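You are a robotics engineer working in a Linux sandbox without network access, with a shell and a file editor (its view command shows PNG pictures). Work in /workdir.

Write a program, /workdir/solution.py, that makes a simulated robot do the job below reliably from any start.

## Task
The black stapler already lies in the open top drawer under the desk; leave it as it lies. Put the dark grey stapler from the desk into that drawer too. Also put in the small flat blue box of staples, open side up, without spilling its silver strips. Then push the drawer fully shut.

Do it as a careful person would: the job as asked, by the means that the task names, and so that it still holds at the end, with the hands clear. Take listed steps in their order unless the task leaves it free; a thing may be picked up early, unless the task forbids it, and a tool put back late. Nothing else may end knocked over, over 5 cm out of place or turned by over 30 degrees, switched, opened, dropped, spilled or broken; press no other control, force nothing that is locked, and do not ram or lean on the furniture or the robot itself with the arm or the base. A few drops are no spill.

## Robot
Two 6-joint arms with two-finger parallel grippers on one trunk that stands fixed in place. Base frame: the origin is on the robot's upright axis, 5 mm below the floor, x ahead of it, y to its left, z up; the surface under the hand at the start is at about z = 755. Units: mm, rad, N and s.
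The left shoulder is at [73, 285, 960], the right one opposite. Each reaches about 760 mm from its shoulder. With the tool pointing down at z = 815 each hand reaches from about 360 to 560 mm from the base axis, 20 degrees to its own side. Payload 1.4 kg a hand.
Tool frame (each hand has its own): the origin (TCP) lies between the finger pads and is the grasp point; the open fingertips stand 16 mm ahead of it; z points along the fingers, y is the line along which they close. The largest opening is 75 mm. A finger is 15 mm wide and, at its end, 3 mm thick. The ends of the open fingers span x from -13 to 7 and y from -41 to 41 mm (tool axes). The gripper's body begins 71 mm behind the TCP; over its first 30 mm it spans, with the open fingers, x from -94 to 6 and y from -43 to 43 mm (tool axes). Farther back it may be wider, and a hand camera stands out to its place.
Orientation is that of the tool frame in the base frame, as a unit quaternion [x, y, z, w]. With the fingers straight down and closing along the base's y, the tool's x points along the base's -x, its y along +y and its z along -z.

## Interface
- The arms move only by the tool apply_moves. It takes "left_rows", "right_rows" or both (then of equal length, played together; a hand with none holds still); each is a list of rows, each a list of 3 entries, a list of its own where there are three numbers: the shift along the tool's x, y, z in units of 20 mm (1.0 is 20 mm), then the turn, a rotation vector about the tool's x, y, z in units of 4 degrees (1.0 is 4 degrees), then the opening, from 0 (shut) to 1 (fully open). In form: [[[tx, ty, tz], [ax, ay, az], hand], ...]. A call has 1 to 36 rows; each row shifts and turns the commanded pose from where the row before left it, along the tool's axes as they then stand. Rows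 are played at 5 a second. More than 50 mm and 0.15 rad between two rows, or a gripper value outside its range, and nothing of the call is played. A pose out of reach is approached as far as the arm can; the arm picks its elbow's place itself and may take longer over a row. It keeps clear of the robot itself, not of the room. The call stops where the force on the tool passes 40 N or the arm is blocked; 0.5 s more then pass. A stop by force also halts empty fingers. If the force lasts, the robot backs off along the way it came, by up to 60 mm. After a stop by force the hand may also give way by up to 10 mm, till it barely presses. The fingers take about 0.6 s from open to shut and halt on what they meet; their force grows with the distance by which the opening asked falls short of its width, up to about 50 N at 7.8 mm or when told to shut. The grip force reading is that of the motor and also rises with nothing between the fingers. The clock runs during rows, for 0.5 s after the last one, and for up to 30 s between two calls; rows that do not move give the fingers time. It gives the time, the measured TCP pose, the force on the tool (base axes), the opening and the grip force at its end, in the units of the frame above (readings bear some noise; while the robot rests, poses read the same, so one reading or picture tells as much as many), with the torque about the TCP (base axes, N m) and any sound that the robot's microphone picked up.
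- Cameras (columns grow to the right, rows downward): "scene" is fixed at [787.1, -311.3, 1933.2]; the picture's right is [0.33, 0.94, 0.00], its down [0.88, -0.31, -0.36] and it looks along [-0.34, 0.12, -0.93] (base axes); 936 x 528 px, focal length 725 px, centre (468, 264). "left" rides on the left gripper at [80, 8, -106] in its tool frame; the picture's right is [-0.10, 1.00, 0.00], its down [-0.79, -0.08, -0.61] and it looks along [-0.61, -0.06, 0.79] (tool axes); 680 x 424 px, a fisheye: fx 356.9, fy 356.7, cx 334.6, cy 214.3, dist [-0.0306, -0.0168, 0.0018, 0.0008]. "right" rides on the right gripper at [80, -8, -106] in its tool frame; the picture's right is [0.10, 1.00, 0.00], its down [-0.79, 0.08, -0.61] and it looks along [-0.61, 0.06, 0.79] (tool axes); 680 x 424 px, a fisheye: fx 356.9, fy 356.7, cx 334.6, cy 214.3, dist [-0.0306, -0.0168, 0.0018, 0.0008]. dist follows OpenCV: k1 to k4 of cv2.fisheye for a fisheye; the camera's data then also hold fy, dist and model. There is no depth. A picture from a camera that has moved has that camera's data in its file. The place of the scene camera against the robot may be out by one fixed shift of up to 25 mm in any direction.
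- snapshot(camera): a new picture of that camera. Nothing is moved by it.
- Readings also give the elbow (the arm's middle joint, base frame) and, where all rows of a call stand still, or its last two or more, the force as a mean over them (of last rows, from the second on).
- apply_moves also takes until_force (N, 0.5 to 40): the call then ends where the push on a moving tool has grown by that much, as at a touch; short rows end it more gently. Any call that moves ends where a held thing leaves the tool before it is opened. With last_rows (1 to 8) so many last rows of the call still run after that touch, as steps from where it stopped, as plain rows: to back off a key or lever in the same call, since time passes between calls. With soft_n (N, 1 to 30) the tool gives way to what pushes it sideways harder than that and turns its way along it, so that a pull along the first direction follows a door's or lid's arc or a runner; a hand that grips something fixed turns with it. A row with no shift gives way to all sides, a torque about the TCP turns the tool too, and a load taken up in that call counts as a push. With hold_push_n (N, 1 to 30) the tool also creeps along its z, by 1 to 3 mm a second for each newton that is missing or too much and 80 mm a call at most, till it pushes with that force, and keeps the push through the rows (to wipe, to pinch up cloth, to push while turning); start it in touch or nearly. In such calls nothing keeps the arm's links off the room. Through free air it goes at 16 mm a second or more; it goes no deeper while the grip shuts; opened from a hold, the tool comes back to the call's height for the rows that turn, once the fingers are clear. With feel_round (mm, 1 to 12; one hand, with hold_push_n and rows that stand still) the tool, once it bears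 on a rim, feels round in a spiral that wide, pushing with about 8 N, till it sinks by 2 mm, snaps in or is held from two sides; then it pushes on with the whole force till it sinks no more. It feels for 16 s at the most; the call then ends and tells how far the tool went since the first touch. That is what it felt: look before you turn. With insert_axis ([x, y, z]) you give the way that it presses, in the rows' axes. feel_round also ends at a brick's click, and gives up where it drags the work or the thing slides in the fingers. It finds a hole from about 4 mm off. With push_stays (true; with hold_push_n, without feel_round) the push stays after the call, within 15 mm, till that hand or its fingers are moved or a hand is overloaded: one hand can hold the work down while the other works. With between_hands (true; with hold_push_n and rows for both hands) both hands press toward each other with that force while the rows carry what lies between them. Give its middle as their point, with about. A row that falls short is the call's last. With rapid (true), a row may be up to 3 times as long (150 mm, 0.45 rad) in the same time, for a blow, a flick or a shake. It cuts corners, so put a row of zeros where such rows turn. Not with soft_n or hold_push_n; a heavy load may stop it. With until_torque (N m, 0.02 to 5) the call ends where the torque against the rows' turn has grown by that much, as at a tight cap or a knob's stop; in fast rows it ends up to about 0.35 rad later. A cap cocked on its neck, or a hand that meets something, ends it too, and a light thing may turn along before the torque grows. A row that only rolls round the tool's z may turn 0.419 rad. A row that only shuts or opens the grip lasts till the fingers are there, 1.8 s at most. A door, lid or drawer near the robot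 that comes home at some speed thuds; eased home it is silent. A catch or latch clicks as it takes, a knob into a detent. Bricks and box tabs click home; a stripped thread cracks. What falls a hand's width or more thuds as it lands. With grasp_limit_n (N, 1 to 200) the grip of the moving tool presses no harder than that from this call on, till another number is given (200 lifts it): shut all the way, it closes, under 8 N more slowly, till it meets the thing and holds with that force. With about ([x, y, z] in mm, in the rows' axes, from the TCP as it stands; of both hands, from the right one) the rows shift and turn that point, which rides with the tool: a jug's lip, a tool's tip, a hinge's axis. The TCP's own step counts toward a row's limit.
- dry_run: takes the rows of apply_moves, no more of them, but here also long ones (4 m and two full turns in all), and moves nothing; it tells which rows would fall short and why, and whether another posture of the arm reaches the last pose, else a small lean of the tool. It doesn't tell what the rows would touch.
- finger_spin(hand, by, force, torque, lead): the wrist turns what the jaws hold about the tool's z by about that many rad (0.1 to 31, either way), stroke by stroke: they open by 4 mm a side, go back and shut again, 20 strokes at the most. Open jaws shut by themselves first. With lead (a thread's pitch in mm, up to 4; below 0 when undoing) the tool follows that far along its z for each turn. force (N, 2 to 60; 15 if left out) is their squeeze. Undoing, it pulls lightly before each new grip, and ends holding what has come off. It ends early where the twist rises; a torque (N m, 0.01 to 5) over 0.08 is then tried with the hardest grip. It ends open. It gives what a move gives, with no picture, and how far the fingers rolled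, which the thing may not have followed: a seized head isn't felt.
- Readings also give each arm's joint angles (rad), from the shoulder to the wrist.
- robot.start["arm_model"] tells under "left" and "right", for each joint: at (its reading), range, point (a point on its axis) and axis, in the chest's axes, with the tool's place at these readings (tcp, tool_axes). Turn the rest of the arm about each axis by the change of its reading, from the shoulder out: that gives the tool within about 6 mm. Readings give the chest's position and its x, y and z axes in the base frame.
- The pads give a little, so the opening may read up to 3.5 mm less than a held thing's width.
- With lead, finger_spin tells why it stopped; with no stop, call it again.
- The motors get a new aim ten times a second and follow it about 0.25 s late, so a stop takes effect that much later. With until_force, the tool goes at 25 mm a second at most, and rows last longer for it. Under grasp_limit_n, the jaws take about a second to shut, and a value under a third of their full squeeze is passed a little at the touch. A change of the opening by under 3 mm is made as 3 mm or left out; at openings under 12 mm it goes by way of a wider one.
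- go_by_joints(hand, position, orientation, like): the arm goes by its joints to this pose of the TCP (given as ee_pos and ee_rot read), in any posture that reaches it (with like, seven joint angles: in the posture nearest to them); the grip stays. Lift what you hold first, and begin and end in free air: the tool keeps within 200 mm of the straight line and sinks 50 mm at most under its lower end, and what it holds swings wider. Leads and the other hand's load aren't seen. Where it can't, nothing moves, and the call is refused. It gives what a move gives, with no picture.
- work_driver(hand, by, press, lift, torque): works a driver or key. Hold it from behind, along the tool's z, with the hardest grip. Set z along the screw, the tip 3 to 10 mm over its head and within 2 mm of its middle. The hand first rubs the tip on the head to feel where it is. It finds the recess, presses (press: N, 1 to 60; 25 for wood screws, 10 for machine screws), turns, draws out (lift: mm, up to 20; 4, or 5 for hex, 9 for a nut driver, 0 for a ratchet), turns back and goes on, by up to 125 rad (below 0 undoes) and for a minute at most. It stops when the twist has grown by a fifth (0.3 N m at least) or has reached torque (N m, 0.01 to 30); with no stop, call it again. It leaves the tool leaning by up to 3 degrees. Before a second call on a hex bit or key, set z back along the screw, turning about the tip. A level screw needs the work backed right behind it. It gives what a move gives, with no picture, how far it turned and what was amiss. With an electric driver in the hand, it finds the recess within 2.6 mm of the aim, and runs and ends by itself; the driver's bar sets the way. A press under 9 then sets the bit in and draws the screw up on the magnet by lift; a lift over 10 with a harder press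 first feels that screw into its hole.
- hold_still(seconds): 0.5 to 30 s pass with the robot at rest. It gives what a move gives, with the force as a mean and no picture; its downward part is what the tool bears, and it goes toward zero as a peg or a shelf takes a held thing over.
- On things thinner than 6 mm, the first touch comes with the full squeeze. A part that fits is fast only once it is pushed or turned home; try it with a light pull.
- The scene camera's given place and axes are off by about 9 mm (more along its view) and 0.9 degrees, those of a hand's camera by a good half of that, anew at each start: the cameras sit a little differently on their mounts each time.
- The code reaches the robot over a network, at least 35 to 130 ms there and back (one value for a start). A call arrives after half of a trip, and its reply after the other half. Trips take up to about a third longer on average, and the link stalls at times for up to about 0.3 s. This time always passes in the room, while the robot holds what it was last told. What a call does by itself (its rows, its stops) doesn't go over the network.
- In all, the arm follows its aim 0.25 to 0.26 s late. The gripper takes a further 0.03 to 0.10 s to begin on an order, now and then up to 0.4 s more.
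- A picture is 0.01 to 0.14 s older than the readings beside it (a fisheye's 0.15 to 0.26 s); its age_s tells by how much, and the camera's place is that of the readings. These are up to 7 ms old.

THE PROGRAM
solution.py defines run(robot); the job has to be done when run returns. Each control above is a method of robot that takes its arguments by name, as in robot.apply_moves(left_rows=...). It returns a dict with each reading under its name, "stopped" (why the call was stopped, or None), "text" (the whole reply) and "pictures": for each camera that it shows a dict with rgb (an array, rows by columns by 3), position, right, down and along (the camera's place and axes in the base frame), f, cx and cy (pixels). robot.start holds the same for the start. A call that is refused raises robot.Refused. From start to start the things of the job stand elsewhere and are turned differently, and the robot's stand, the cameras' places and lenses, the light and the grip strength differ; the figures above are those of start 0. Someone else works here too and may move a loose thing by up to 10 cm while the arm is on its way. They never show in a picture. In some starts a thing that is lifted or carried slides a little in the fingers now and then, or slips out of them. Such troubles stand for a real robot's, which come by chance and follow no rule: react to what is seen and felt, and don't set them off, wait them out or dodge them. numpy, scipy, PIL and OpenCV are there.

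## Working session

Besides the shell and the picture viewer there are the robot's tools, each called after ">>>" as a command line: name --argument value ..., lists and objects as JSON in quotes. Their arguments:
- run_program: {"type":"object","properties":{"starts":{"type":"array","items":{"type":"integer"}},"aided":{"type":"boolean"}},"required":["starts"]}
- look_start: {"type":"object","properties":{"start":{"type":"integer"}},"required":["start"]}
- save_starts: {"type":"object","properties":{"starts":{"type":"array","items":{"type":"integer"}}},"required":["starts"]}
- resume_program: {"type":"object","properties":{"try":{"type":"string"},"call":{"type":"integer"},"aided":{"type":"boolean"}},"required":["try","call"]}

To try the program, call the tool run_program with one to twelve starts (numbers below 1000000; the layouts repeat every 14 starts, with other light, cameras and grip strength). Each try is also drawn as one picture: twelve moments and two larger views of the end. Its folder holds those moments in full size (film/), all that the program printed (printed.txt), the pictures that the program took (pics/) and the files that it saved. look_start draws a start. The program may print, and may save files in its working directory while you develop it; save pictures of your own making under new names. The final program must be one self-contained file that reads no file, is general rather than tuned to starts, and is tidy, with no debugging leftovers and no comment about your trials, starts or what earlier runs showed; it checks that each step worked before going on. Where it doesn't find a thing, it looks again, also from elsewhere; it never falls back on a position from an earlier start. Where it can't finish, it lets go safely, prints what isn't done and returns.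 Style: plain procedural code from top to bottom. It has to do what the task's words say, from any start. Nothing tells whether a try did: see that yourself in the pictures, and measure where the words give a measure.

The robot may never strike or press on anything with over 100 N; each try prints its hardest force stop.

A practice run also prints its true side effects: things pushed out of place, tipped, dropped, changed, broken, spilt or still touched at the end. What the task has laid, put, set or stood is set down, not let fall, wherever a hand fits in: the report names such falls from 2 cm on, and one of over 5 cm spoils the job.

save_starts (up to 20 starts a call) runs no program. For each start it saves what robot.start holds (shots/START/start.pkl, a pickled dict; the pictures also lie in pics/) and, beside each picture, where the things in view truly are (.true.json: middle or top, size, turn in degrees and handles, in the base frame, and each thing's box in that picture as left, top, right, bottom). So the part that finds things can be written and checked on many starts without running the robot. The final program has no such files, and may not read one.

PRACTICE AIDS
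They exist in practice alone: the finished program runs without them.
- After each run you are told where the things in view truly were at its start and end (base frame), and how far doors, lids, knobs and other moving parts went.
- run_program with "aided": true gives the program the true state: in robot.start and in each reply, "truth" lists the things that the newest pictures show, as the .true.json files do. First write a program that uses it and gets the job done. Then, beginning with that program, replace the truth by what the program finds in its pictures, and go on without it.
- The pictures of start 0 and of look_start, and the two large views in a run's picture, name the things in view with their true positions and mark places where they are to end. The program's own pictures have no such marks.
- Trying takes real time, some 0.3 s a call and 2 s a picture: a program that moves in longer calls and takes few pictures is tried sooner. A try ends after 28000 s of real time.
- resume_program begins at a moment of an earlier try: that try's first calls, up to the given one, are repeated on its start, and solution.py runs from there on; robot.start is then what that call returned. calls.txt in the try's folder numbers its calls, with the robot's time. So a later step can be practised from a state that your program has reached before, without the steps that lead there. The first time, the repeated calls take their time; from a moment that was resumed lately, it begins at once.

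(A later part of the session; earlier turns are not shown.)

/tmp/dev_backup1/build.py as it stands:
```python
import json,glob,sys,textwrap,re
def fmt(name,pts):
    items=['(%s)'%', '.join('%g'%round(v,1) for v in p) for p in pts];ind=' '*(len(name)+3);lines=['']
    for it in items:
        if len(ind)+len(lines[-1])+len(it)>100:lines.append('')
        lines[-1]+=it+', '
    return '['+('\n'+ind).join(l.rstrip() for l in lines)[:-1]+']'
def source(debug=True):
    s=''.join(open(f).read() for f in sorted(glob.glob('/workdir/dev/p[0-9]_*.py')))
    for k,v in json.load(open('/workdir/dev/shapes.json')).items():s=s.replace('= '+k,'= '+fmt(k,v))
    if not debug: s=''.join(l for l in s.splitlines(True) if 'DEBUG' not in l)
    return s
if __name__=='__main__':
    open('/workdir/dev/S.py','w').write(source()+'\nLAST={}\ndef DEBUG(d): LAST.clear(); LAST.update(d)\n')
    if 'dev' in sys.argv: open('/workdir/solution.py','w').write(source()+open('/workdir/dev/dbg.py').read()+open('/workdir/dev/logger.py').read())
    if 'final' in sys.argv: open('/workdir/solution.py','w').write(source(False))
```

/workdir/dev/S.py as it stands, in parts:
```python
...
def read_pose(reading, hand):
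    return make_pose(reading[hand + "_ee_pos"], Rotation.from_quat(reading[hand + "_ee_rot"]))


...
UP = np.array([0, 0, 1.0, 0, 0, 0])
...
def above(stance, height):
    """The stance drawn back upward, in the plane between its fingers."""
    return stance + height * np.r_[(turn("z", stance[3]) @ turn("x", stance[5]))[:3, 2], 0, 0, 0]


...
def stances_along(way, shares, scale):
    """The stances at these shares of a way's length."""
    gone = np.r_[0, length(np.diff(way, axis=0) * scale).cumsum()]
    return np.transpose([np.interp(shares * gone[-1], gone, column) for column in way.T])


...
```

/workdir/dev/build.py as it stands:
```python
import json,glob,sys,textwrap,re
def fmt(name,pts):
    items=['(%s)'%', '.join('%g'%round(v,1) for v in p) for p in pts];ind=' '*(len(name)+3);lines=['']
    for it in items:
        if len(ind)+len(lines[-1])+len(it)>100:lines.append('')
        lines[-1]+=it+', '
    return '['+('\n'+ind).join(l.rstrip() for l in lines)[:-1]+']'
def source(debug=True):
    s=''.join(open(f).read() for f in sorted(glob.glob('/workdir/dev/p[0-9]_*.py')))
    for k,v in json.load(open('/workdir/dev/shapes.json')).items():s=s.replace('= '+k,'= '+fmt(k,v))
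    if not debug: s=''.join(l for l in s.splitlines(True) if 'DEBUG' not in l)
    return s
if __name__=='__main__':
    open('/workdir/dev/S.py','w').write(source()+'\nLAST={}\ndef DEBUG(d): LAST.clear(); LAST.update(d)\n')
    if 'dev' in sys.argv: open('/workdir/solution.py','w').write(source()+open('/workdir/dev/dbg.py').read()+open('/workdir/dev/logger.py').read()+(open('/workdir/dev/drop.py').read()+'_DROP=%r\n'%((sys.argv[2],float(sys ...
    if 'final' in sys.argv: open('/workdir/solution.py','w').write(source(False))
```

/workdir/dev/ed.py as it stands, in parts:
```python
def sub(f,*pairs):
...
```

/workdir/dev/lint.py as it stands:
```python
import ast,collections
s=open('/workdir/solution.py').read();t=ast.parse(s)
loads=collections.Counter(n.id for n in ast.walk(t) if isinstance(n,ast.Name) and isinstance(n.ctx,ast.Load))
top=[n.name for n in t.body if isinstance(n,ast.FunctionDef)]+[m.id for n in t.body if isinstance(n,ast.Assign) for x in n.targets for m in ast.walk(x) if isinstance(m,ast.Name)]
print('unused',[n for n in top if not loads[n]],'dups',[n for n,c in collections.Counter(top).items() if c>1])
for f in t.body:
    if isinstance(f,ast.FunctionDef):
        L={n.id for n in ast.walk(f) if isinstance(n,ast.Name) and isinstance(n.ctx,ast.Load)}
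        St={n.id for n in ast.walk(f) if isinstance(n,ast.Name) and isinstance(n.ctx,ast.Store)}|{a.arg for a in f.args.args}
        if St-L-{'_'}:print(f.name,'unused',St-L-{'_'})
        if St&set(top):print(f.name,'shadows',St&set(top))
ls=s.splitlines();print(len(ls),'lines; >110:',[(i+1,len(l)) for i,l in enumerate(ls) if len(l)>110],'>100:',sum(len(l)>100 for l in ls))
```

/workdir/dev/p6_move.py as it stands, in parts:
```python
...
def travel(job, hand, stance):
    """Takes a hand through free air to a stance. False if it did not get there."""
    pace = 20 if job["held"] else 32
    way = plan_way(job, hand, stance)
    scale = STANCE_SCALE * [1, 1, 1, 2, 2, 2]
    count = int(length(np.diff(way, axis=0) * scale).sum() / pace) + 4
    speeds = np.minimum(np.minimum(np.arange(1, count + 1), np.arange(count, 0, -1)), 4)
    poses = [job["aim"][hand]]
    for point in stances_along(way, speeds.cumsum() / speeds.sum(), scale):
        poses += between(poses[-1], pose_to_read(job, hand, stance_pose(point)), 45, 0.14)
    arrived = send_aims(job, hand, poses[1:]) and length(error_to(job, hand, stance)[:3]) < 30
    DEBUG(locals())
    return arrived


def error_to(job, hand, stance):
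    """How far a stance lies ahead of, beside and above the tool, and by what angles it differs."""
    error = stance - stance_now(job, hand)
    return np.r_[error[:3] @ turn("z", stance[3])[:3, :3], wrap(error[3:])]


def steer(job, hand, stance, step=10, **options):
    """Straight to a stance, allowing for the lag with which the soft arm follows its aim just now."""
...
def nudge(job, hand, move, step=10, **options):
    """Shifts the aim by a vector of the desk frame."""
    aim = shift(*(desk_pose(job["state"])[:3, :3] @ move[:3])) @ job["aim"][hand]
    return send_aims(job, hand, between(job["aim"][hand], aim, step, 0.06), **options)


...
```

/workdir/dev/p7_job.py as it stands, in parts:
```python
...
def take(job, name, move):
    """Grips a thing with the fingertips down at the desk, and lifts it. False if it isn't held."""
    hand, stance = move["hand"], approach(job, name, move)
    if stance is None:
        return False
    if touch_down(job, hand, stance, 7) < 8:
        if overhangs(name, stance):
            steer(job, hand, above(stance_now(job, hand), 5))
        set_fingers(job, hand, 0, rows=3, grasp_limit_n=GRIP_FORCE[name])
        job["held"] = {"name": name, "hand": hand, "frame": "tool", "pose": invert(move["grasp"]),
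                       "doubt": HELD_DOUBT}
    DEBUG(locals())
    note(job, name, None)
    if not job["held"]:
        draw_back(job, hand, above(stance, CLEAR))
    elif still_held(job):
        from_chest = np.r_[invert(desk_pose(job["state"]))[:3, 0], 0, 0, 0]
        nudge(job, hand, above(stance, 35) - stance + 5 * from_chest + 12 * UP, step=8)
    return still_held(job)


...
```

```bash
cd /workdir/dev; cat dbg.py; cat logger.py; cat grips.py; ls ../runs | tail -8; grep -n "pose_to_read" -A12 p3_vision.py | head -60
```

```text
import sys as _sys
_deg = np.array([1, 1, 1, 57.3, 57.3, 57.3])
def _p(pose): return None if pose is None else (to_vector(pose) * _deg).round(1).tolist()
def _s(st): return (st * _deg).round(1).tolist()
def DEBUG(L):
    f = _sys._getframe(1).f_code.co_name; job = L.get("job"); n = len(_R.log) - 1
    if f == "look": print(n, "look", L["camera"], "q %.2f slid %.1f" % (L["shot"]["quality"], job["state"][SLID]), [(t["name"], _p(invert(o["pose"]) @ t["pose"]), "%.2f %.2f" % (t["found"], t["in view"])) for t, o in zip(L["fitted"], L["things"])])
    if f == "best_fit" and L["fits"]: print(n, " search", L["fits"][0]["name"], L["shot"]["camera"], [(t["pose"][:3, 3].round().tolist(), "%.2f %.2f" % (t["found"], t["in view"])) for t in sorted(L["fits"], key=lambda t: -t["found"])[:2]])
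    if f == "look_for": print(n, " spot", L["name"], L["fit"] and (L["fit"]["name"], _p(L["fit"]["pose"])), "silver %.2f" % silver_share(L["shot"], L["fit"]["pose"]) if L["name"] == "box" and L["fit"] else "")
    if f == "see_hold":
        print(n, "HOLD", L["name"], L["fit"] and (_p(L["grasp"] @ L["fit"]["pose"]), "%.2f" % L["fit"]["found"]))
        L = {"things": [dict(L["held"])], "fitted": [L["fit"]] if L["fit"] else []}
    if f == "way_costs": _W.update(L)
    if f == "plan_way":
        way_costs(job, L["hand"], L["way"][None])
        if _W["lack"].max() > 4: print(n, " way lacks %.0f" % _W["lack"].max(), "min free %.0f" % _W["free"].min(), [int(v) for v in np.unravel_index((np.minimum(_W["wanted"], 32) - _W["free"])[0].argmax(), _W["free"].shape[1:])])
    if f == "plan_move":
        b = L["best"]; print(n, "PLAN", L["name"], L["relay"], b and (b["hand"], round(b["risk"]), _s(stance_of(b["lean"] @ b["grasp"])), _s(stance_of(b["goal"] @ b["grasp"]))))
    if f in ("travel", "settle", "touch_down", "take"): print(n, f, L["hand"], _s(L["stance"]), "err", _s(error_to(job, L["hand"], L["stance"])), "gap", finger_gap(job, L["hand"]), "F", job["reading"][L["hand"] + "_force"])
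    if f == "steer": print(n, "  steer", _s(error_to(job, L["hand"], L["stance"])), "was", _s(to_vector(invert(L["poses"][1]) @ L["poses"][2]))[:3])
    if f == "plan_push": print(n, "PUSH", L["hand"], _s(L["stances"][L["best"]]), -L["slid"], "risk %.0f" % L["_"])
    if f in ("push_drawer", "press_home"): print(n, " push", _s(stance_now(job, L["hand"])), "F %.1f" % push_force(job, L["hand"]))
    if f == "match": _M[0] = (L["edges"]["pixel"], L["on_edge"], L["prior"][:STATE_SIZE], L["doubt"][:STATE_SIZE, :STATE_SIZE])
    if f in ("look", "see_hold"):
        _R.log[-1][2]["dbg"] = {"overlay": _M[0][:2], "state": _M[0][2], "doubt": _M[0][3], "things": L["things"], "fitted": L["fitted"], "known": dict(job["things"])}
        _truth(job)
_M = [None]; _W = {}; _seen = {}
def _truth(job):
    T = _R.log[-1][2].get("truth") or []
    if isinstance(T, dict): T = T.get("things", [])
    for t in T:
        if t["name"] in ("grey stapler", "staple box", "black stapler"):
            v = np.r_[apply(invert(desk_pose(job["state"])), np.array([t["centre"]]))[0], np.degrees(wrap(np.radians(t["yaw"] + (0 if "box" in t["name"] else 90)) - job["state"][3])), t["tilt"]]
            if abs(v - _seen.get(t["name"], 1e9)).max() > 6: _seen[t["name"]] = v; print("     TRUE", t["name"], v.round().tolist())


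# ---- development logger
import pickle as _pk, time as _tm, traceback as _tb, io as _io, contextlib as _cl
_run = run
class _Log:
    def __init__(s, r): s._r = r; s.log = [("start", {}, r.start)]; s.start = r.start; s.Refused = r.Refused
    def __getattr__(s, n):
        f = getattr(s._r, n)
        def g(*a, **k):
            try: out = f(*a, **k)
            except s.Refused as e:
                s.log.append((n, k, {"refused": str(e)})); print("  [refused]", e); raise
            s.log.append((n, k, out))
            if out.get("stopped"): print("  [call %d stopped]" % (len(s.log) - 1), out["stopped"])
            for key in out:
                if "sound" in key or "hear" in key or "micro" in key: print("  [call %d]" % (len(s.log) - 1), key, out[key])
            return out
        return g
def run(robot):
    global _R
    _R = r = _Log(robot); buf = _io.StringIO()
    np.set_printoptions(precision=1, suppress=True, linewidth=200)
    with _cl.redirect_stdout(buf):
        try: _run(r)
        except Exception: _tb.print_exc(file=buf)
    open("out.txt", "w").write(buf.getvalue())
    _pk.dump(r.log, open("log.pkl", "wb"))
    print(buf.getvalue().strip().split("\n")[-1][:200], "| cpu %.0f s" % _tm.process_time())
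import glob,re,sys
for f in sorted(glob.glob('/workdir/runs/%s_start*/out.txt'%sys.argv[1])):
    plan=None;row=None;out=[]
    for l in open(f):
        m=re.search(r"PLAN (\w+).*\('(\w+)', (\d+), \[([^\]]*)\]",l)
        if m: plan=(m[1][0],m[2][0],[round(float(v)) for v in m[4].split(',')])
        m=re.search(r" take .* gap ([\d.]+)",l)
        if m: out.append('%s%s o%d y%d t%d l%d g%s'%(plan[0].upper(),plan[1],plan[2][0],abs(plan[2][3]),plan[2][4],plan[2][5],m[1]))
        m=re.search(r"HOLD .*\(\[([^\]]*)\]",l)
        if m and out:
            v=[float(x) for x in m[1].split(',')]
            if v[2]<-3.5: out[-1]+=' s%d'%-v[2]
        if 'left the tool' in l and out: out[-1]+=' LOST'
        if 'DROP' in l and out: out[-1]+=' (drop)'
    print(f.split('/')[3].replace('start',''),' | '.join(out))
018_start210
018_start211
019_start203
019_start214
019_start216
019_start217
019_start223
019_start231
61:def pose_to_read(job, hand, pose):
62-    """What the tool's pose reads when it is truly at this pose of the desk frame."""
63-    joints, _ = solve_joints(hand, invert(arm_to_desk(job, hand)) @ pose)
64-    return arm_frames(hand, joints - joint_errors(job["state"], hand, joints))[-1]
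65-
66-
67-# ---------------------------------------------------------------- pictures
68-
69-def make_shot(camera, picture, reading):
70-    """A picture with its channels, its lens and the camera's mount on the room or on the tool."""
71-    rgb = cv2.GaussianBlur(picture["rgb"].astype(np.float32), (0, 0), 0.8)
72-    axes = np.array([picture["right"], picture["down"], picture["along"]]).T
73-    pose = make_pose(picture["position"], Rotation.from_matrix(axes))
```

```bash
cd /workdir/dev; cut -c1-200 ../runs/019_start216/printed.txt | head -90
```

```text
Done: both things are in the drawer and it is shut. | cpu 42 s
```

```bash
cd /workdir/dev; grep -v "search\|spot" ../runs/019_start216/out.txt | cut -c1-170 | head -70
```

```text
1 look right q 0.95 slid -0.8 []
     TRUE grey stapler [-259.0, -298.0, 294.0, -85.0, 0.0]
     TRUE staple box [-88.0, -268.0, 285.0, -180.0, 0.0]
2 look left q 0.84 slid 0.3 []
3 look scene q 0.99 slid -0.2 []
4 look right q 0.96 slid -0.2 []
5 look scene q 0.99 slid -0.5 []
6 look scene q 0.99 slid -0.6 []
7 look right q 0.95 slid -0.5 []
7 PLAN stapler False ('left', 55, [-24.0, 0.0, 16.0, -0.0, 30.0, 0.0], [-36.6, 64.3, 16.0, 60.0, 30.0, 0.0])
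7 PLAN stapler True ('left', 50, [-24.0, 0.0, 16.0, -0.0, 30.0, 0.0], [-36.6, 64.3, 16.0, 60.0, 30.0, 0.0])
8 travel right [-274.3, -464.5, 487.3, -32.3, 5.7, 0.0] err [3.0, -1.5, -0.4, -0.1, 0.1, -0.1] gap 74.9 F [-3.4, 2.7, -1.3]
9 travel left [-261.3, -268.5, 409.0, -85.8, 30.0, 0.0] err [-0.9, -1.6, -5.9, -0.5, -0.6, -0.3] gap 66.0 F [3.5, -9.0, 1.6]
10 look left q 0.25 slid -0.5 [('stapler', [1.8, 1.1, -0.0, -0.0, -0.0, 0.5], '1.00 0.89')]
11   steer [0.9, 0.7, -1.5, 0.2, 0.0, 0.1] was [20.3, -3.9, 31.4]
12 look left q 0.20 slid -0.5 [('stapler', [1.7, -0.6, -0.0, -0.0, -0.0, 0.3], '1.00 1.01')]
13   steer [1.2, 0.2, 1.0, 0.1, 0.2, 0.1] was [6.7, -1.3, 17.2]
14 look left q 0.15 slid -0.5 [('stapler', [-0.0, -0.2, -0.0, -0.0, 0.0, -0.0], '0.97 1.01')]
15   steer [-0.2, 0.0, -0.4, -0.0, 0.1, 0.0] was [20.7, -2.1, 32.2]
16   steer [1.1, 0.6, 0.8, -0.2, 0.1, 0.2] was [13.0, -1.0, 19.7]
20 touch_down left [-261.7, -270.7, 291.1, -85.0, 29.6, 0.1] err [0.5, 0.4, -1.2, -0.2, 0.0, 0.1] gap 66.0 F [-1.6, 3.5, 2.9]
21 take left [-261.7, -270.7, 291.1, -85.0, 29.6, 0.1] err [1.1, 0.6, -0.6, -0.2, 0.1, 0.2] gap 39.3 F [0.9, -1.4, 0.9]
23 HOLD stapler ([-2.8, 0.1, 0.3, 0.1, -0.5, -1.0], '0.84')
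     TRUE grey stapler [-260.0, -281.0, 308.0, -85.0, 4.0]
25 travel left [-36.6, 64.3, 148.8, 60.0, 30.0, 0.0] err [4.4, -2.5, 1.9, 0.4, 1.0, -0.4] gap 39.3 F [-2.0, -0.5, -1.9]
26 HOLD stapler ([-2.8, -0.1, -0.5, 0.2, 0.8, -0.9], '0.82')
     TRUE grey stapler [-20.0, 83.0, 149.0, 59.0, 2.0]
     TRUE staple box [-84.0, -261.0, 286.0, -180.0, 0.0]
     TRUE black stapler [74.0, -11.0, 15.0, -91.0, 0.0]
27   steer [0.1, -1.3, 0.1, -0.0, 0.5, -0.2] was [31.0, 10.6, 55.3]
28 HOLD stapler ([-2.6, -0.0, 0.0, -0.2, -0.2, -1.0], '0.81')
     TRUE grey stapler [-26.0, 91.0, 86.0, 60.0, 0.0]
29   steer [0.4, -0.3, 0.2, 0.1, -0.1, 0.2] was [19.3, 2.7, 33.0]
30   steer [0.6, 1.7, -0.1, -0.0, -0.1, 0.2] was [12.0, 1.0, 19.8]
34 touch_down left [-36.6, 64.3, 16.0, 60.0, 30.0, 0.0] err [0.5, 1.4, 1.1, -0.0, -0.2, 0.1] gap 39.3 F [6.6, -4.4, -5.6]
35 HOLD stapler ([-2.6, 0.5, 0.1, -0.2, -0.2, -0.9], '0.75')
     TRUE grey stapler [-26.0, 93.0, 15.0, 60.0, 0.0]
37   steer [-0.8, -4.8, 3.9, 0.0, -0.2, -0.7] was [-9.4, -2.0, -17.3]
38   steer [-1.2, 0.6, 0.6, 0.1, -0.1, 0.3] was [-40.9, -6.1, -67.1]
39 look left q 0.82 slid -0.2 [('stapler', [-1.5, 1.1, 0.1, 0.0, -0.0, -0.3], '0.88 0.93')]
39 PLAN box False ('right', 12, [15.0, -0.0, 16.0, 180.0, 18.0, 0.0], [-94.6, -57.9, 16.0, -0.0, 18.0, 0.0])
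40 travel left [-216.9, 415.9, 487.9, 24.9, 5.7, 0.0] err [1.4, 0.6, 4.6, 0.0, 0.5, -0.3] gap 66.3 F [0.6, -1.0, -1.6]
41 travel right [-102.9, -265.8, 365.0, -1.0, 18.0, 0.0] err [3.4, 1.0, -2.1, 0.4, 0.2, -0.1] gap 74.9 F [-4.8, -1.4, 0.3]
42 look right q 0.85 slid -0.3 [('box', [1.5, -0.3, -0.2, 0.0, -0.1, 0.9], '1.00 1.00')]
     TRUE staple box [-84.0, -263.0, 287.0, 180.0, 0.0]
43   steer [0.2, -0.3, -0.3, 0.1, 0.1, 0.1] was [9.0, 7.2, 28.7]
44 look right q 0.88 slid -0.6 [('box', [0.3, 0.0, -0.2, -0.0, -0.1, 0.0], '1.00 0.99')]
45   steer [0.0, 0.9, -0.6, 0.0, -0.0, 0.1] was [6.1, 0.6, 17.2]
46 look right q 0.88 slid -1.3 [('box', [1.1, 0.4, -0.1, -0.0, -0.1, -0.0], '1.00 0.99')]
47   steer [1.0, -0.7, 0.4, -0.1, 0.4, -0.3] was [2.2, -0.1, 4.4]
48   steer [0.0, -0.3, 0.6, 0.1, -0.3, -0.2] was [4.2, -0.2, 14.2]
52 touch_down right [-106.3, -266.5, 295.7, -0.2, 17.9, 0.1] err [-0.5, 0.5, -0.9, 0.2, -0.3, -0.2] gap 74.9 F [-1.2, 0.8, 3.0]
53 take right [-106.3, -266.5, 295.7, -0.2, 17.9, 0.1] err [-0.0, 0.6, -0.9, 0.2, -0.2, -0.1] gap 64.7 F [-1.9, -0.7, 1.5]
55 HOLD box ([-0.8, -0.7, -0.8, 0.3, 0.2, -0.1], '1.00')
     TRUE staple box [-87.0, -264.0, 322.0, 180.0, 2.0]
56 travel right [-94.6, -57.9, 150.0, -0.0, 18.0, 0.0] err [-3.7, -1.1, -5.3, -0.0, 0.1, -0.5] gap 64.7 F [-0.6, -0.8, 2.9]
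57   steer [0.7, 1.5, 0.4, -0.1, -0.1, -0.2] was [6.0, -0.9, 3.8]
58 HOLD box ([-0.1, -0.9, 0.1, 0.5, -0.1, -0.4], '1.00')
     TRUE staple box [-71.0, -58.0, 139.0, -180.0, 0.0]
59   steer [-0.1, 0.4, -0.9, 0.2, -0.1, 0.3] was [29.3, 2.7, 56.7]
60 HOLD box ([-1.4, -0.7, 0.8, 0.2, 1.6, -0.2], '1.00')
     TRUE staple box [-77.0, -58.0, 77.0, 179.0, 0.0]
61   steer [-0.6, -0.3, -0.4, 0.0, -0.2, 0.2] was [14.2, 1.3, 36.1]
62   steer [-0.3, -0.7, 0.5, -0.0, -0.2, -0.0] was [9.0, 0.4, 21.6]
66 touch_down right [-94.6, -57.9, 16.5, -0.0, 18.0, 0.0] err [-3.3, -2.7, -1.4, -0.0, -0.5, -0.3] gap 64.7 F [4.5, 5.4, -3.8]
67 HOLD box None
     TRUE staple box [-73.0, -55.0, 7.0, -180.0, 0.0]
69   steer [12.3, 7.6, 9.5, -0.2, 1.9, 1.3] was [-7.0, -0.4, -18.9]
70   steer [-0.7, 0.4, -1.7, 0.1, -0.1, -0.0] was [-41.0, 3.3, -75.9]
71 look right q 0.68 slid -0.8 [('box', [1.4, 2.3, 0.0, 0.0, 0.0, 2.4], '1.00 0.53')]
```

```bash
cd /workdir/dev
python3 - <<'E'
from ed import sub
sub('p6_move.py','''    """Takes a hand through free air to a stance. False if it did not get there."""
''','''    """Takes a hand through free air to a stance. The aim runs above the way by as much as the arm
    droops at its beginning, and joins it toward the end. False if the hand did not get there."""
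''','''    poses = [job["aim"][hand]]
    for point in stances_along(way, speeds.cumsum() / speeds.sum(), scale):
''','''    shares, poses = speeds.cumsum() / speeds.sum(), [job["aim"][hand]]
    droop = max(0.0, poses[0][2, 3] - read_pose(job["reading"], hand)[2, 3])
    for point in stances_along(way, shares, scale) + np.outer(droop * (1 - shares**3), UP):
''')
sub('p7_job.py','''        nudge(job, hand, above(stance, 35) - stance + 5 * from_chest + 12 * UP, step=8)
''','''        lifted = above(stance, 35)
        rose = nudge(job, hand, lifted - stance + 5 * from_chest + 12 * UP, step=8)
        if rose and error_to(job, hand, lifted)[2] > 7:
            steer(job, hand, lifted, step=8)
''')
E
python3 build.py dev; python3 lint.py
```

```text
unused [] dups ['run', 'SHAPES']
run unused {'_R'}
1669 lines; >110: [(1613, 248), (1614, 239), (1615, 209), (1617, 113), (1622, 230), (1624, 177), (1625, 223), (1626, 148), (1627, 115), (1628, 131), (1629, 127), (1631, 167), (1639, 194), (1640, 132), (1657, 124)] >100: 60
```

>>> run_program --starts '[214,216,222,228,230,236]' --aided true

```text
start 214: the program ran to its end; ended at 211 s after 122 calls; force stops 0; side effects: none; picture: runs/020_start214/film.png
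truly, at the start (base frame, mm): grey stapler middle [297.0, -256.0, 774.0], turned -8.0 degrees; top desk drawer top [502.0, 41.0, 478.0], turned -176.0 degrees; staple box middle [431.0, -230.0, 765.0], turned -176.0 degrees; top drawer middle [503.0, 55.0, 505.0], slid to 341.0 (shut 0.0, open 350.0); grey stapler lever middle [298.0, -248.0, 802.0], turned to -0.0 degrees (shut 0.0, open 10.0); grey stapler tray middle [299.0, -244.0, 785.0], slid to 0.2 (shut 0.0, open 82.0); staple strip middle [405.0, -233.0, 765.0], turned -173.0 degrees; staple strip middle [431.0, -231.0, 765.0], turned -176.0 degrees; staple strip middle [457.0, -228.0, 765.0], turned -179.0 degrees; drawer key middle [339.0, 214.0, 587.0], turned to 0.0 degrees (shut 0.0, open 90.0)
truly, at the end (base frame, mm): top drawer middle [524.0, -285.0, 505.0], slid to -0.0 (shut 0.0, open 350.0); desk lamp middle [155.0, -773.0, 986.0], turned -86.0 degrees; desk lamp switch middle [229.0, -815.0, 780.0], slid to -0.0 (shut 0.0, open 2.0); desk lamp plug middle [361.0, -875.0, 928.0], turned -176.0 degrees; white box lid middle [584.0, -761.0, 942.0], turned -176.0 degrees; desk lamp cord middle [355.0, -839.0, 802.0]
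truly, parts that move: top drawer slides from 0 (shut) to 350 (open) mm: 341 at the start, -0 to 341 on the way, -0 at the end; grey stapler lever turns from 0 (shut) to 10 (open) degrees: -0 at the start, -0 to -0 on the way, -0 at the end; grey stapler tray slides from 0 (shut) to 82 (open) mm: 0.2 at the start, 0.1 to 0.2 on the way, 0.1 at the end; drawer key turns from 0 (shut) to 90 (open) degrees: 0 at the start, 0 to 0 on the way, 0 at the end; grey stapler release button slides from 0 (shut) to 3 (open) mm: -0 at the start, -0 to -0 on the way, -0 at the end; black stapler lever turns from 0 (shut) to 12 (open) degrees: -0 at the start, -0 to -0 on the way, -0 at the end; black stapler magazine turns from 0 (shut) to 8 (open) degrees: 0 at the start, 0 to 0 on the way, 0 at the end; black stapler tray slides from 0 (shut) to 82 (open) mm: 0.2 at the start, 0.2 to 0.2 on the way, 0.2 at the end
Done: both things are in the drawer and it is shut. | cpu 36 s

start 216: the program ran to its end; ended at 168 s after 95 calls; force stops 0; side effects: none; picture: runs/020_start216/film.png
truly, at the start (base frame, mm): grey stapler middle [298.0, -267.0, 767.0], turned -171.0 degrees; top desk drawer top [534.0, 45.0, 471.0], turned -176.0 degrees; staple box middle [467.0, -227.0, 758.0], turned -176.0 degrees; top drawer middle [534.0, 59.0, 498.0], slid to 341.0 (shut 0.0, open 350.0); grey stapler lever middle [300.0, -275.0, 795.0], turned to -0.0 degrees (shut 0.0, open 10.0); grey stapler release button middle [288.0, -198.0, 766.0], slid to -0.0 (shut 0.0, open 3.0); staple strip middle [441.0, -231.0, 758.0], turned -173.0 degrees; staple strip middle [467.0, -228.0, 758.0], turned -176.0 degrees; staple strip middle [493.0, -225.0, 758.0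], turned -179.0 degrees; drawer key middle [367.0, 215.0, 580.0], turned to 0.0 degrees (shut 0.0, open 90.0)
truly, at the end (base frame, mm): top drawer middle [560.0, -281.0, 498.0], slid to -0.0 (shut 0.0, open 350.0); desk lamp middle [199.0, -775.0, 979.0], turned -86.0 degrees; desk lamp switch middle [275.0, -816.0, 773.0], slid to -0.0 (shut 0.0, open 2.0); invoice top sheet middle [-79.0, -556.0, 751.0], its own corners [[-20.0, -442.0, 751.0], [-166.0, -461.0, 751.0], [-139.0, -669.0, 751.0], [8.0, -650.0, 751.0]], 100% lying open; invoice bottom sheet middle [-84.0, -553.0, 751.0], its own corners [[-27.0, -438.0, 751.0], [-173.0, -461.0, 751.0], [-140.0, -668.0, 751.0], [6.0, -645.0, 751.0]], 100% lying open; desk lamp plug middle [407.0, -874.0, 921.0], turned -176.0 degrees; desk lamp cord middle [401.0, -838.0, 795.0]
truly, parts that move: top drawer slides from 0 (shut) to 350 (open) mm: 341 at the start, -0 to 341 on the way, -0 at the end; grey stapler lever turns from 0 (shut) to 10 (open) degrees: -0 at the start, -0 to -0 on the way, -0 at the end; grey stapler release button slides from 0 (shut) to 3 (open) mm: -0 at the start, -0 to -0 on the way, -0 at the end; drawer key turns from 0 (shut) to 90 (open) degrees: 0 at the start, 0 to 0 on the way, 0 at the end; black stapler lever turns from 0 (shut) to 12 (open) degrees: -0 at the start, -0 to -0 on the way, -0 at the end; black stapler magazine turns from 0 (shut) to 8 (open) degrees: 0 at the start, 0 to 0 on the way, 0 at the end; black stapler tray slides from 0 (shut) to 82 (open) mm: 0.2 at the start, 0.2 to 0.2 on the way, 0.2 at the end; middle drawer slides from 0 (shut) to 350 (open) mm: 0 at the start, 0 to 0 on the way, 0 at the end
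Done: both things are in the drawer and it is shut. | cpu 40 s

start 222: the program ran to its end; ended at 237 s after 146 calls; force stops 0; side effects: none; picture: runs/020_start222/film.png
truly, at the start (base frame, mm): grey stapler middle [456.0, -211.0, 762.0], turned -141.0 degrees; top desk drawer top [458.0, 200.0, 466.0], turned -141.0 degrees; staple box middle [558.0, -61.0, 753.0], turned -141.0 degrees; top drawer middle [450.0, 211.0, 492.0], slid to 341.0 (shut 0.0, open 350.0); grey stapler release button middle [412.0, -157.0, 761.0], slid to -0.0 (shut 0.0, open 3.0); grey stapler lever middle [461.0, -217.0, 789.0], turned to -0.0 degrees (shut 0.0, open 10.0); staple strip middle [540.0, -79.0, 753.0], turned -138.0 degrees; staple strip middle [559.0, -62.0, 753.0], turned -141.0 degrees; staple strip middle [578.0, -45.0, 753.0], turned -144.0 degrees; drawer key middle [224.0, 244.0, 575.0], turned to 0.0 degrees (shut 0.0, open 90.0)
truly, at the end (base frame, mm): top drawer middle [666.0, -52.0, 492.0], slid to -0.0 (shut 0.0, open 350.0); invoice top sheet middle [299.0, -643.0, 746.0], its own corners [[283.0, -516.0, 746.0], [173.0, -616.0, 746.0], [315.0, -771.0, 746.0], [424.0, -671.0, 746.0]], 100% lying open; invoice bottom sheet middle [294.0, -644.0, 746.0], its own corners [[274.0, -517.0, 746.0], [168.0, -619.0, 746.0], [313.0, -771.0, 746.0], [420.0, -668.0, 746.0]], 100% lying open; order form top sheet middle [149.0, -760.0, 746.0], its own corners [[148.0, -632.0, 746.0], [28.0, -717.0, 746.0], [149.0, -889.0, 746.0], [270.0, -803.0, 746.0]], 100% lying open; order form bottom sheet middle [144.0, -760.0, 746.0], its own corners [[140.0, -632.0, 746.0], [22.0, -721.0, 746.0], [148.0, -889.0, 746.0], [266.0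, -800.0, 746.0]], 100% lying open
truly, parts that move: top drawer slides from 0 (shut) to 350 (open) mm: 341 at the start, -0 to 341 on the way, -0 at the end; grey stapler release button slides from 0 (shut) to 3 (open) mm: -0 at the start, -0 to -0 on the way, -0 at the end; grey stapler lever turns from 0 (shut) to 10 (open) degrees: -0 at the start, -0 to -0 on the way, -0 at the end; drawer key turns from 0 (shut) to 90 (open) degrees: 0 at the start, 0 to 0 on the way, 0 at the end; lock bar slides from 0 (shut) to 6 (open) mm: -0 at the start, -0 to -0 on the way, -0 at the end; black stapler lever turns from 0 (shut) to 12 (open) degrees: -0 at the start, -0 to -0 on the way, -0 at the end; black stapler tray slides from 0 (shut) to 82 (open) mm: 0.2 at the start, 0.2 to 0.2 on the way, 0.2 at the end; black stapler release button slides from 0 (shut) to 3 (open) mm: -0 at the start, -0 to -0 on the way, -0 at the end
Done: both things are in the drawer and it is shut. | cpu 45 s

start 228: the program ran to its end; ended at 204 s after 121 calls; force stops 0; side effects: none; picture: runs/020_start228/film.png
truly, at the start (base frame, mm): grey stapler middle [297.0, -256.0, 767.0], turned -8.0 degrees; top desk drawer top [502.0, 41.0, 471.0], turned -176.0 degrees; staple box middle [431.0, -230.0, 758.0], turned -176.0 degrees; top drawer middle [503.0, 55.0, 498.0], slid to 341.0 (shut 0.0, open 350.0); grey stapler lever middle [298.0, -248.0, 795.0], turned to -0.0 degrees (shut 0.0, open 10.0); grey stapler tray middle [299.0, -244.0, 778.0], slid to 0.2 (shut 0.0, open 82.0); staple strip middle [405.0, -233.0, 758.0], turned -173.0 degrees; staple strip middle [431.0, -231.0, 758.0], turned -176.0 degrees; staple strip middle [457.0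, -228.0, 758.0], turned -179.0 degrees; drawer key middle [339.0, 214.0, 580.0], turned to 0.0 degrees (shut 0.0, open 90.0)
truly, at the end (base frame, mm): top drawer middle [524.0, -285.0, 498.0], slid to -0.0 (shut 0.0, open 350.0); desk lamp middle [155.0, -773.0, 979.0], turned -86.0 degrees; desk lamp switch middle [229.0, -815.0, 773.0], slid to -0.0 (shut 0.0, open 2.0); desk lamp plug middle [361.0, -875.0, 921.0], turned -176.0 degrees; white box lid middle [584.0, -761.0, 935.0], turned -176.0 degrees; desk lamp cord middle [355.0, -839.0, 795.0]
truly, parts that move: top drawer slides from 0 (shut) to 350 (open) mm: 341 at the start, -0 to 341 on the way, -0 at the end; grey stapler lever turns from 0 (shut) to 10 (open) degrees: -0 at the start, -0 to -0 on the way, -0 at the end; grey stapler tray slides from 0 (shut) to 82 (open) mm: 0.2 at the start, 0.2 to 0.2 on the way, 0.2 at the end; drawer key turns from 0 (shut) to 90 (open) degrees: 0 at the start, 0 to 0 on the way, 0 at the end; grey stapler release button slides from 0 (shut) to 3 (open) mm: -0 at the start, -0 to -0 on the way, -0 at the end; black stapler lever turns from 0 (shut) to 12 (open) degrees: -0 at the start, -0 to -0 on the way, -0 at the end; black stapler magazine turns from 0 (shut) to 8 (open) degrees: 0 at the start, 0 to 0 on the way, 0 at the end; black stapler tray slides from 0 (shut) to 82 (open) mm: 0.2 at the start, 0.2 to 0.2 on the way, 0.2 at the end
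Done: both things are in the drawer and it is shut. | cpu 36 s

start 230: the program ran to its end; ended at 219 s after 123 calls; force stops 0; side effects: none; picture: runs/020_start230/film.png
truly, at the start (base frame, mm): grey stapler middle [298.0, -267.0, 761.0], turned -171.0 degrees; top desk drawer top [534.0, 45.0, 465.0], turned -176.0 degrees; staple box middle [467.0, -227.0, 752.0], turned -176.0 degrees; top drawer middle [534.0, 59.0, 492.0], slid to 341.0 (shut 0.0, open 350.0); grey stapler lever middle [300.0, -275.0, 789.0], turned to -0.0 degrees (shut 0.0, open 10.0); grey stapler release button middle [288.0, -198.0, 760.0], slid to -0.0 (shut 0.0, open 3.0); staple strip middle [441.0, -231.0, 752.0], turned -173.0 degrees; staple strip middle [467.0, -228.0, 752.0], turned -176.0 degrees; staple strip middle [493.0, -225.0, 752.0], turned -179.0 degrees; drawer key middle [367.0, 215.0, 574.0], turned to 0.0 degrees (shut 0.0, open 90.0)
truly, at the end (base frame, mm): top drawer middle [560.0, -281.0, 492.0], slid to -0.0 (shut 0.0, open 350.0); desk lamp middle [199.0, -775.0, 973.0], turned -86.0 degrees; desk lamp switch middle [275.0, -816.0, 767.0], slid to -0.0 (shut 0.0, open 2.0); invoice top sheet middle [-79.0, -556.0, 745.0], its own corners [[-20.0, -442.0, 745.0], [-166.0, -461.0, 746.0], [-139.0, -669.0, 745.0], [8.0, -650.0, 746.0]], 100% lying open; desk lamp plug middle [407.0, -874.0, 915.0], turned -176.0 degrees
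truly, parts that move: top drawer slides from 0 (shut) to 350 (open) mm: 341 at the start, 0 to 341 on the way, -0 at the end; grey stapler lever turns from 0 (shut) to 10 (open) degrees: -0 at the start, -0 to -0 on the way, -0 at the end; grey stapler release button slides from 0 (shut) to 3 (open) mm: -0 at the start, -0 to -0 on the way, -0 at the end; drawer key turns from 0 (shut) to 90 (open) degrees: 0 at the start, 0 to 0 on the way, 0 at the end; black stapler lever turns from 0 (shut) to 12 (open) degrees: -0 at the start, -0 to -0 on the way, -0 at the end; black stapler release button slides from 0 (shut) to 3 (open) mm: -0 at the start, -0 to -0 on the way, -0 at the end; lock bar slides from 0 (shut) to 6 (open) mm: -0 at the start, -0 to -0 on the way, -0 at the end; grey stapler tray slides from 0 (shut) to 82 (open) mm: 0.2 at the start, 0.2 to 0.2 on the way, 0.2 at the end
Done: both things are in the drawer and it is shut. | cpu 43 s

start 236: the program ran to its end; ended at 156 s after 96 calls; force stops 0; side effects: none; picture: runs/020_start236/film.png
truly, at the start (base frame, mm): grey stapler middle [379.0, -275.0, 772.0], turned -141.0 degrees; top desk drawer top [380.0, 137.0, 476.0], turned -141.0 degrees; staple box middle [481.0, -125.0, 763.0], turned -141.0 degrees; top drawer middle [372.0, 148.0, 502.0], slid to 341.0 (shut 0.0, open 350.0); grey stapler release button middle [335.0, -221.0, 771.0], slid to -0.0 (shut 0.0, open 3.0); grey stapler lever middle [384.0, -281.0, 800.0], turned to -0.0 degrees (shut 0.0, open 10.0); staple strip middle [462.0, -143.0, 763.0], turned -138.0 degrees; staple strip middle [482.0, -126.0, 763.0], turned -141.0 degrees; staple strip middle [501.0, -108.0, 763.0], turned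 -144.0 degrees
truly, at the end (base frame, mm): top drawer middle [589.0, -116.0, 502.0], slid to -0.0 (shut 0.0, open 350.0); invoice top sheet middle [221.0, -707.0, 756.0], its own corners [[205.0, -579.0, 756.0], [96.0, -679.0, 756.0], [238.0, -834.0, 756.0], [347.0, -735.0, 756.0]], 100% lying open; invoice bottom sheet middle [216.0, -707.0, 756.0], its own corners [[197.0, -580.0, 756.0], [90.0, -683.0, 756.0], [236.0, -834.0, 756.0], [343.0, -731.0, 756.0]], 100% lying open; desk lamp middle [575.0, -727.0, 984.0], turned -51.0 degrees
truly, parts that move: top drawer slides from 0 (shut) to 350 (open) mm: 341 at the start, 0 to 341 on the way, -0 at the end; grey stapler release button slides from 0 (shut) to 3 (open) mm: -0 at the start, -0 to -0 on the way, -0 at the end; grey stapler lever turns from 0 (shut) to 10 (open) degrees: -0 at the start, -0 to -0 on the way, -0 at the end; lock bar slides from 0 (shut) to 6 (open) mm: -0 at the start, -0 to -0 on the way, -0 at the end; black stapler lever turns from 0 (shut) to 12 (open) degrees: -0 at the start, -0 to -0 on the way, -0 at the end; black stapler tray slides from 0 (shut) to 82 (open) mm: 0.2 at the start, 0.2 to 0.2 on the way, 0.2 at the end; black stapler magazine turns from 0 (shut) to 8 (open) degrees: 0 at the start, 0 to 0 on the way, 0 at the end; drawer key turns from 0 (shut) to 90 (open) degrees: 0 at the start, 0 to 0 on the way, 0 at the end
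Done: both things are in the drawer and it is shut. | cpu 27 s
```

```bash
cd /workdir/dev; python3 grips.py 020; for s in 214 216 222 228 230 236; do echo == $s; grep -A4 " take " ../runs/020_start$s/out.txt | grep -v "search\|spot\|HOLD" | cut -c1-110; grep "lacks\|stopped\|settle" ../runs/020_start$s/out.txt | cut -c1-140; done
```

```text
020_214 Sr o0 y180 t0 l0 g40.0 | Sl o0 y0 t30 l0 g39.7 s3 s4 | Br o0 y0 t12 l0 g64.8
020_216 Sl o-24 y0 t30 l0 g39.3 | Br o15 y180 t18 l0 g64.7
020_222 Sr o0 y0 t0 l0 g40.3 | Sl o-24 y180 t-12 l0 g39.2 s4 s4 s3 | Br o0 y0 t24 l0 g64.7 | Bl o0 y0 t24 l0 g64.7 s3 s4
020_228 Sr o0 y0 t0 l0 g40.0 | Sl o0 y0 t30 l0 g40.0 | Br o0 y0 t12 l0 g64.6
020_230 Sr o0 y0 t-6 l0 g40.0 | Sl o0 y0 t-12 l0 g40.0 s7 s9 | Br o0 y0 t18 l0 g64.7
020_236 Sr o-24 y0 t12 l0 g39.4 | Br o0 y0 t18 l0 g64.6
== 214
21 take right [-223.1, -284.2, 295.5, -101.1, -0.1, -0.2] err [0.1, 1.4, 0.4, -0.3, -0.0, 0.1] gap 40.0 F [-0.
     TRUE grey stapler [-223.0, -282.0, 336.0, 78.0, 2.0]
25 travel right [-240.0, -252.0, 341.0, 90.0, 0.0, 0.0] err [0.3, -0.4, 3.9, 0.8, 0.0, -0.5] gap 39.7 F [1.6, 
--
50 take left [-245.7, -250.8, 292.4, -90.2, 29.5, -0.5] err [1.2, 1.9, -1.1, 0.2, 0.1, 0.4] gap 39.7 F [-1.3, 
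52   steer [1.4, -0.8, -1.3, -0.3, 0.2, -0.1] was [-17.9, 1.8, -10.9]
     TRUE grey stapler [-240.0, -249.0, 328.0, -91.0, 1.0]
55 travel left [-24.6, 74.1, 148.8, 60.0, 30.0, 0.0] err [4.3, -2.8, 1.1, 0.7, 0.8, -0.4] gap 39.4 F [-3.3, 2.
--
84 take right [-90.0, -265.5, 295.6, -0.1, 11.9, -0.1] err [-0.7, 0.4, 0.6, -0.0, -0.1, 0.1] gap 64.8 F [1.1, 
     TRUE staple box [-88.0, -262.0, 324.0, 179.0, 1.0]
87 travel right [-79.6, -68.9, 149.1, 0.0, 12.0, 0.0] err [-5.3, 0.1, -7.3, -0.4, -0.3, -0.6] gap 64.8 F [0.7,
88   steer [1.0, 0.3, -0.0, 0.0, -0.2, 0.0] was [6.6, 0.6, 5.8]
== 216
22 take left [-260.3, -270.6, 293.0, -85.0, 29.7, 0.2] err [0.6, 0.2, 0.9, 0.0, 0.1, 0.0] gap 39.3 F [0.2, 0.4
24   steer [1.9, -0.1, 3.5, -0.2, 0.8, 0.0] was [-21.0, 1.6, -11.6]
     TRUE grey stapler [-254.0, -289.0, 323.0, -85.0, 1.0]
27 travel left [-36.6, 64.3, 149.2, 60.0, 30.0, 0.0] err [4.8, -4.7, 2.7, 0.5, 0.9, -0.5] gap 39.3 F [-4.7, 2.
--
55 take right [-106.4, -265.6, 295.6, -0.1, 17.7, 0.1] err [-0.1, -0.0, 0.2, -0.2, 0.0, 0.2] gap 64.7 F [-1.6,
     TRUE staple box [-88.0, -263.0, 319.0, 180.0, 2.0]
58 travel right [-94.6, -57.9, 150.2, -0.0, 18.0, 0.0] err [-4.4, -2.1, -6.2, -0.3, -0.2, -0.7] gap 64.7 F [0.
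59   steer [2.9, 1.4, 1.6, 0.4, 0.0, 0.3] was [6.6, -1.9, 4.6]
== 222
19 take right [-264.5, -318.2, 292.7, -90.8, 0.1, 0.3] err [1.2, 2.1, -1.6, 0.2, 0.1, 0.5] gap 40.3 F [2.9, 0.
     TRUE grey stapler [-265.0, -314.0, 328.0, -91.0, 2.0]
22 travel right [-222.0, -234.0, 342.1, -30.0, 0.0, 0.0] err [-0.3, 1.9, 2.1, 0.7, -0.3, 0.3] gap 40.0 F [-8.1
--
49 take left [-244.4, -219.3, 295.2, 149.9, -12.0, -0.1] err [0.2, -0.8, -1.4, -0.0, 0.1, 0.3] gap 39.2 F [-2.
51   steer [-1.7, -0.1, -1.3, -0.1, -0.7, -0.1] was [2.5, 5.4, -10.7]
     TRUE grey stapler [-226.0, -230.0, 329.0, -30.0, 1.0]
53 travel left [7.2, 89.9, 149.3, -165.0, -12.0, 0.0] err [-3.7, -0.0, -1.7, 0.1, -1.2, 0.2] gap 39.2 F [0.1, 
--
80 take right [-89.5, -265.9, 294.6, -0.1, 23.7, -0.0] err [-0.3, 1.2, -2.1, -0.3, 0.1, 0.1] gap 64.7 F [4.9, 
     TRUE staple box [-92.0, -264.0, 314.0, -180.0, 2.0]
83 travel right [-240.0, -234.0, 343.3, -90.0, 24.0, 0.0] err [-1.0, -0.3, 5.5, -0.2, 0.6, 0.2] gap 64.7 F [3.
--
108 take left [-243.9, -232.8, 294.3, -89.9, 23.2, -0.0] err [-1.4, 0.5, 0.4, 0.1, -0.4, -0.1] gap 64.7 F [1.4
     TRUE staple box [-241.0, -231.0, 316.0, 90.0, 2.0]
111 travel left [-46.6, -46.9, 150.1, -75.0, 24.0, 0.0] err [0.4, -1.3, -3.1, 0.2, 0.3, 0.0] gap 64.7 F [-2.9,
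== 228
20 take right [-224.8, -283.6, 295.8, 78.8, 0.1, 0.0] err [0.8, -1.7, 1.2, -0.4, 0.6, 0.2] gap 40.0 F [0.2, 0.
     TRUE grey stapler [-230.0, -286.0, 335.0, 79.0, 1.0]
24 travel right [-258.0, -270.0, 341.2, -75.0, 0.0, 0.0] err [1.1, -0.0, 1.7, -0.7, -0.1, 0.3] gap 40.0 F [2.3
--
50 take left [-262.0, -276.1, 294.8, -74.7, 30.1, -0.2] err [-0.1, 1.7, 0.7, 0.3, -0.0, 0.0] gap 40.0 F [0.6, 
52   steer [0.6, 0.4, -3.1, 0.3, 0.2, 0.1] was [-16.6, -0.5, -9.5]
     TRUE grey stapler [-260.0, -275.0, 331.0, -76.0, 0.0]
55 travel left [-24.6, 74.1, 148.8, 60.0, 30.0, 0.0] err [3.4, -3.4, 1.3, 0.7, 0.8, -0.6] gap 40.0 F [-4.0, 2.
--
82 take right [-89.6, -265.5, 295.1, -0.2, 11.8, 0.1] err [1.0, 1.8, -0.7, 0.0, 0.4, 0.2] gap 64.6 F [-0.5, 0.
     TRUE staple box [-90.0, -266.0, 323.0, -180.0, 1.0]
85 travel right [-79.6, -68.9, 151.5, 0.0, 12.0, 0.0] err [-5.0, -3.8, -6.6, -0.0, -0.5, -0.4] gap 64.6 F [0.8
86   steer [1.3, 0.6, 0.8, 0.1, 0.1, -0.2] was [5.6, -3.5, 5.4]
== 230
19 take right [-258.8, -292.0, 296.0, -85.7, -6.1, -0.0] err [-0.4, 0.1, 0.8, 0.4, 0.2, 0.3] gap 40.0 F [2.4, 
     TRUE grey stapler [-259.0, -290.0, 334.0, -86.0, 1.0]
23 travel right [-294.0, -234.0, 341.0, 45.0, -6.0, 0.0] err [-0.5, -1.7, 3.5, 0.4, -0.0, -0.6] gap 40.0 F [2.
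--
49 take left [-292.1, -236.4, 296.2, 45.5, -12.0, -0.0] err [-0.1, -0.5, 0.1, 0.2, -0.1, -0.1] gap 40.0 F [2.6
51   steer [-1.0, 1.7, -2.9, 0.2, -0.6, 0.5] was [7.9, -7.4, -13.5]
     TRUE grey stapler [-283.0, -230.0, 327.0, 46.0, 1.0]
54 travel left [-13.6, 85.1, 150.1, -135.0, -12.0, 0.0] err [-5.0, 8.7, 10.8, -0.4, -1.0, 1.6] gap 40.0 F [1.3
--
85 take right [-90.8, -265.6, 295.7, -0.2, 17.9, -0.0] err [-1.1, 0.1, -1.2, -0.0, -0.1, 0.1] gap 64.7 F [-0.5
     TRUE staple box [-91.0, -264.0, 318.0, 179.0, 2.0]
88 travel right [-79.6, -57.9, 151.5, 0.0, 18.0, 0.0] err [-5.8, -1.2, -7.0, -0.1, -0.2, -0.5] gap 64.7 F [0.8
89   steer [0.6, -0.5, 0.4, -0.2, -0.3, 0.0] was [7.8, -1.2, 4.7]
== 236
19 take right [-267.8, -293.6, 293.7, -90.6, 12.1, -0.2] err [0.6, 0.7, -0.5, -0.4, -0.1, 0.3] gap 39.4 F [1.7
     TRUE grey stapler [-266.0, -313.0, 333.0, -91.0, 2.0]
23 travel right [-81.6, -68.9, 150.8, 0.0, 12.0, 0.0] err [5.8, 1.9, 1.9, 0.3, 1.1, -0.3] gap 39.4 F [-2.3, -3
24   steer [-1.4, -0.5, -0.4, -0.1, -0.2, -0.0] was [-6.3, 1.6, 0.7]
--
50 take right [-91.6, -266.7, 294.2, -0.2, 17.5, -0.1] err [0.3, 2.3, -2.6, 0.2, 0.0, -0.0] gap 64.6 F [0.9, 0
     TRUE staple box [-93.0, -266.0, 321.0, 179.0, 2.0]
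53 travel right [-79.6, 30.1, 152.1, 0.0, 18.0, 0.0] err [-4.0, -1.1, -5.7, -0.1, -0.3, -0.4] gap 64.6 F [-1.9
54   steer [-0.5, 0.2, -0.3, -0.1, 0.0, 0.0] was [5.4, -1.2, 4.0]
```

```bash
cd /workdir/dev; python3 build.py final; python3 lint.py; cp ../solution.py final_021.py; grep -n -i "debug\|truth\|open(\|pickle" ../solution.py
```

```text
unused ['run'] dups ['SHAPES']
1587 lines; >110: [] >100: 44
```

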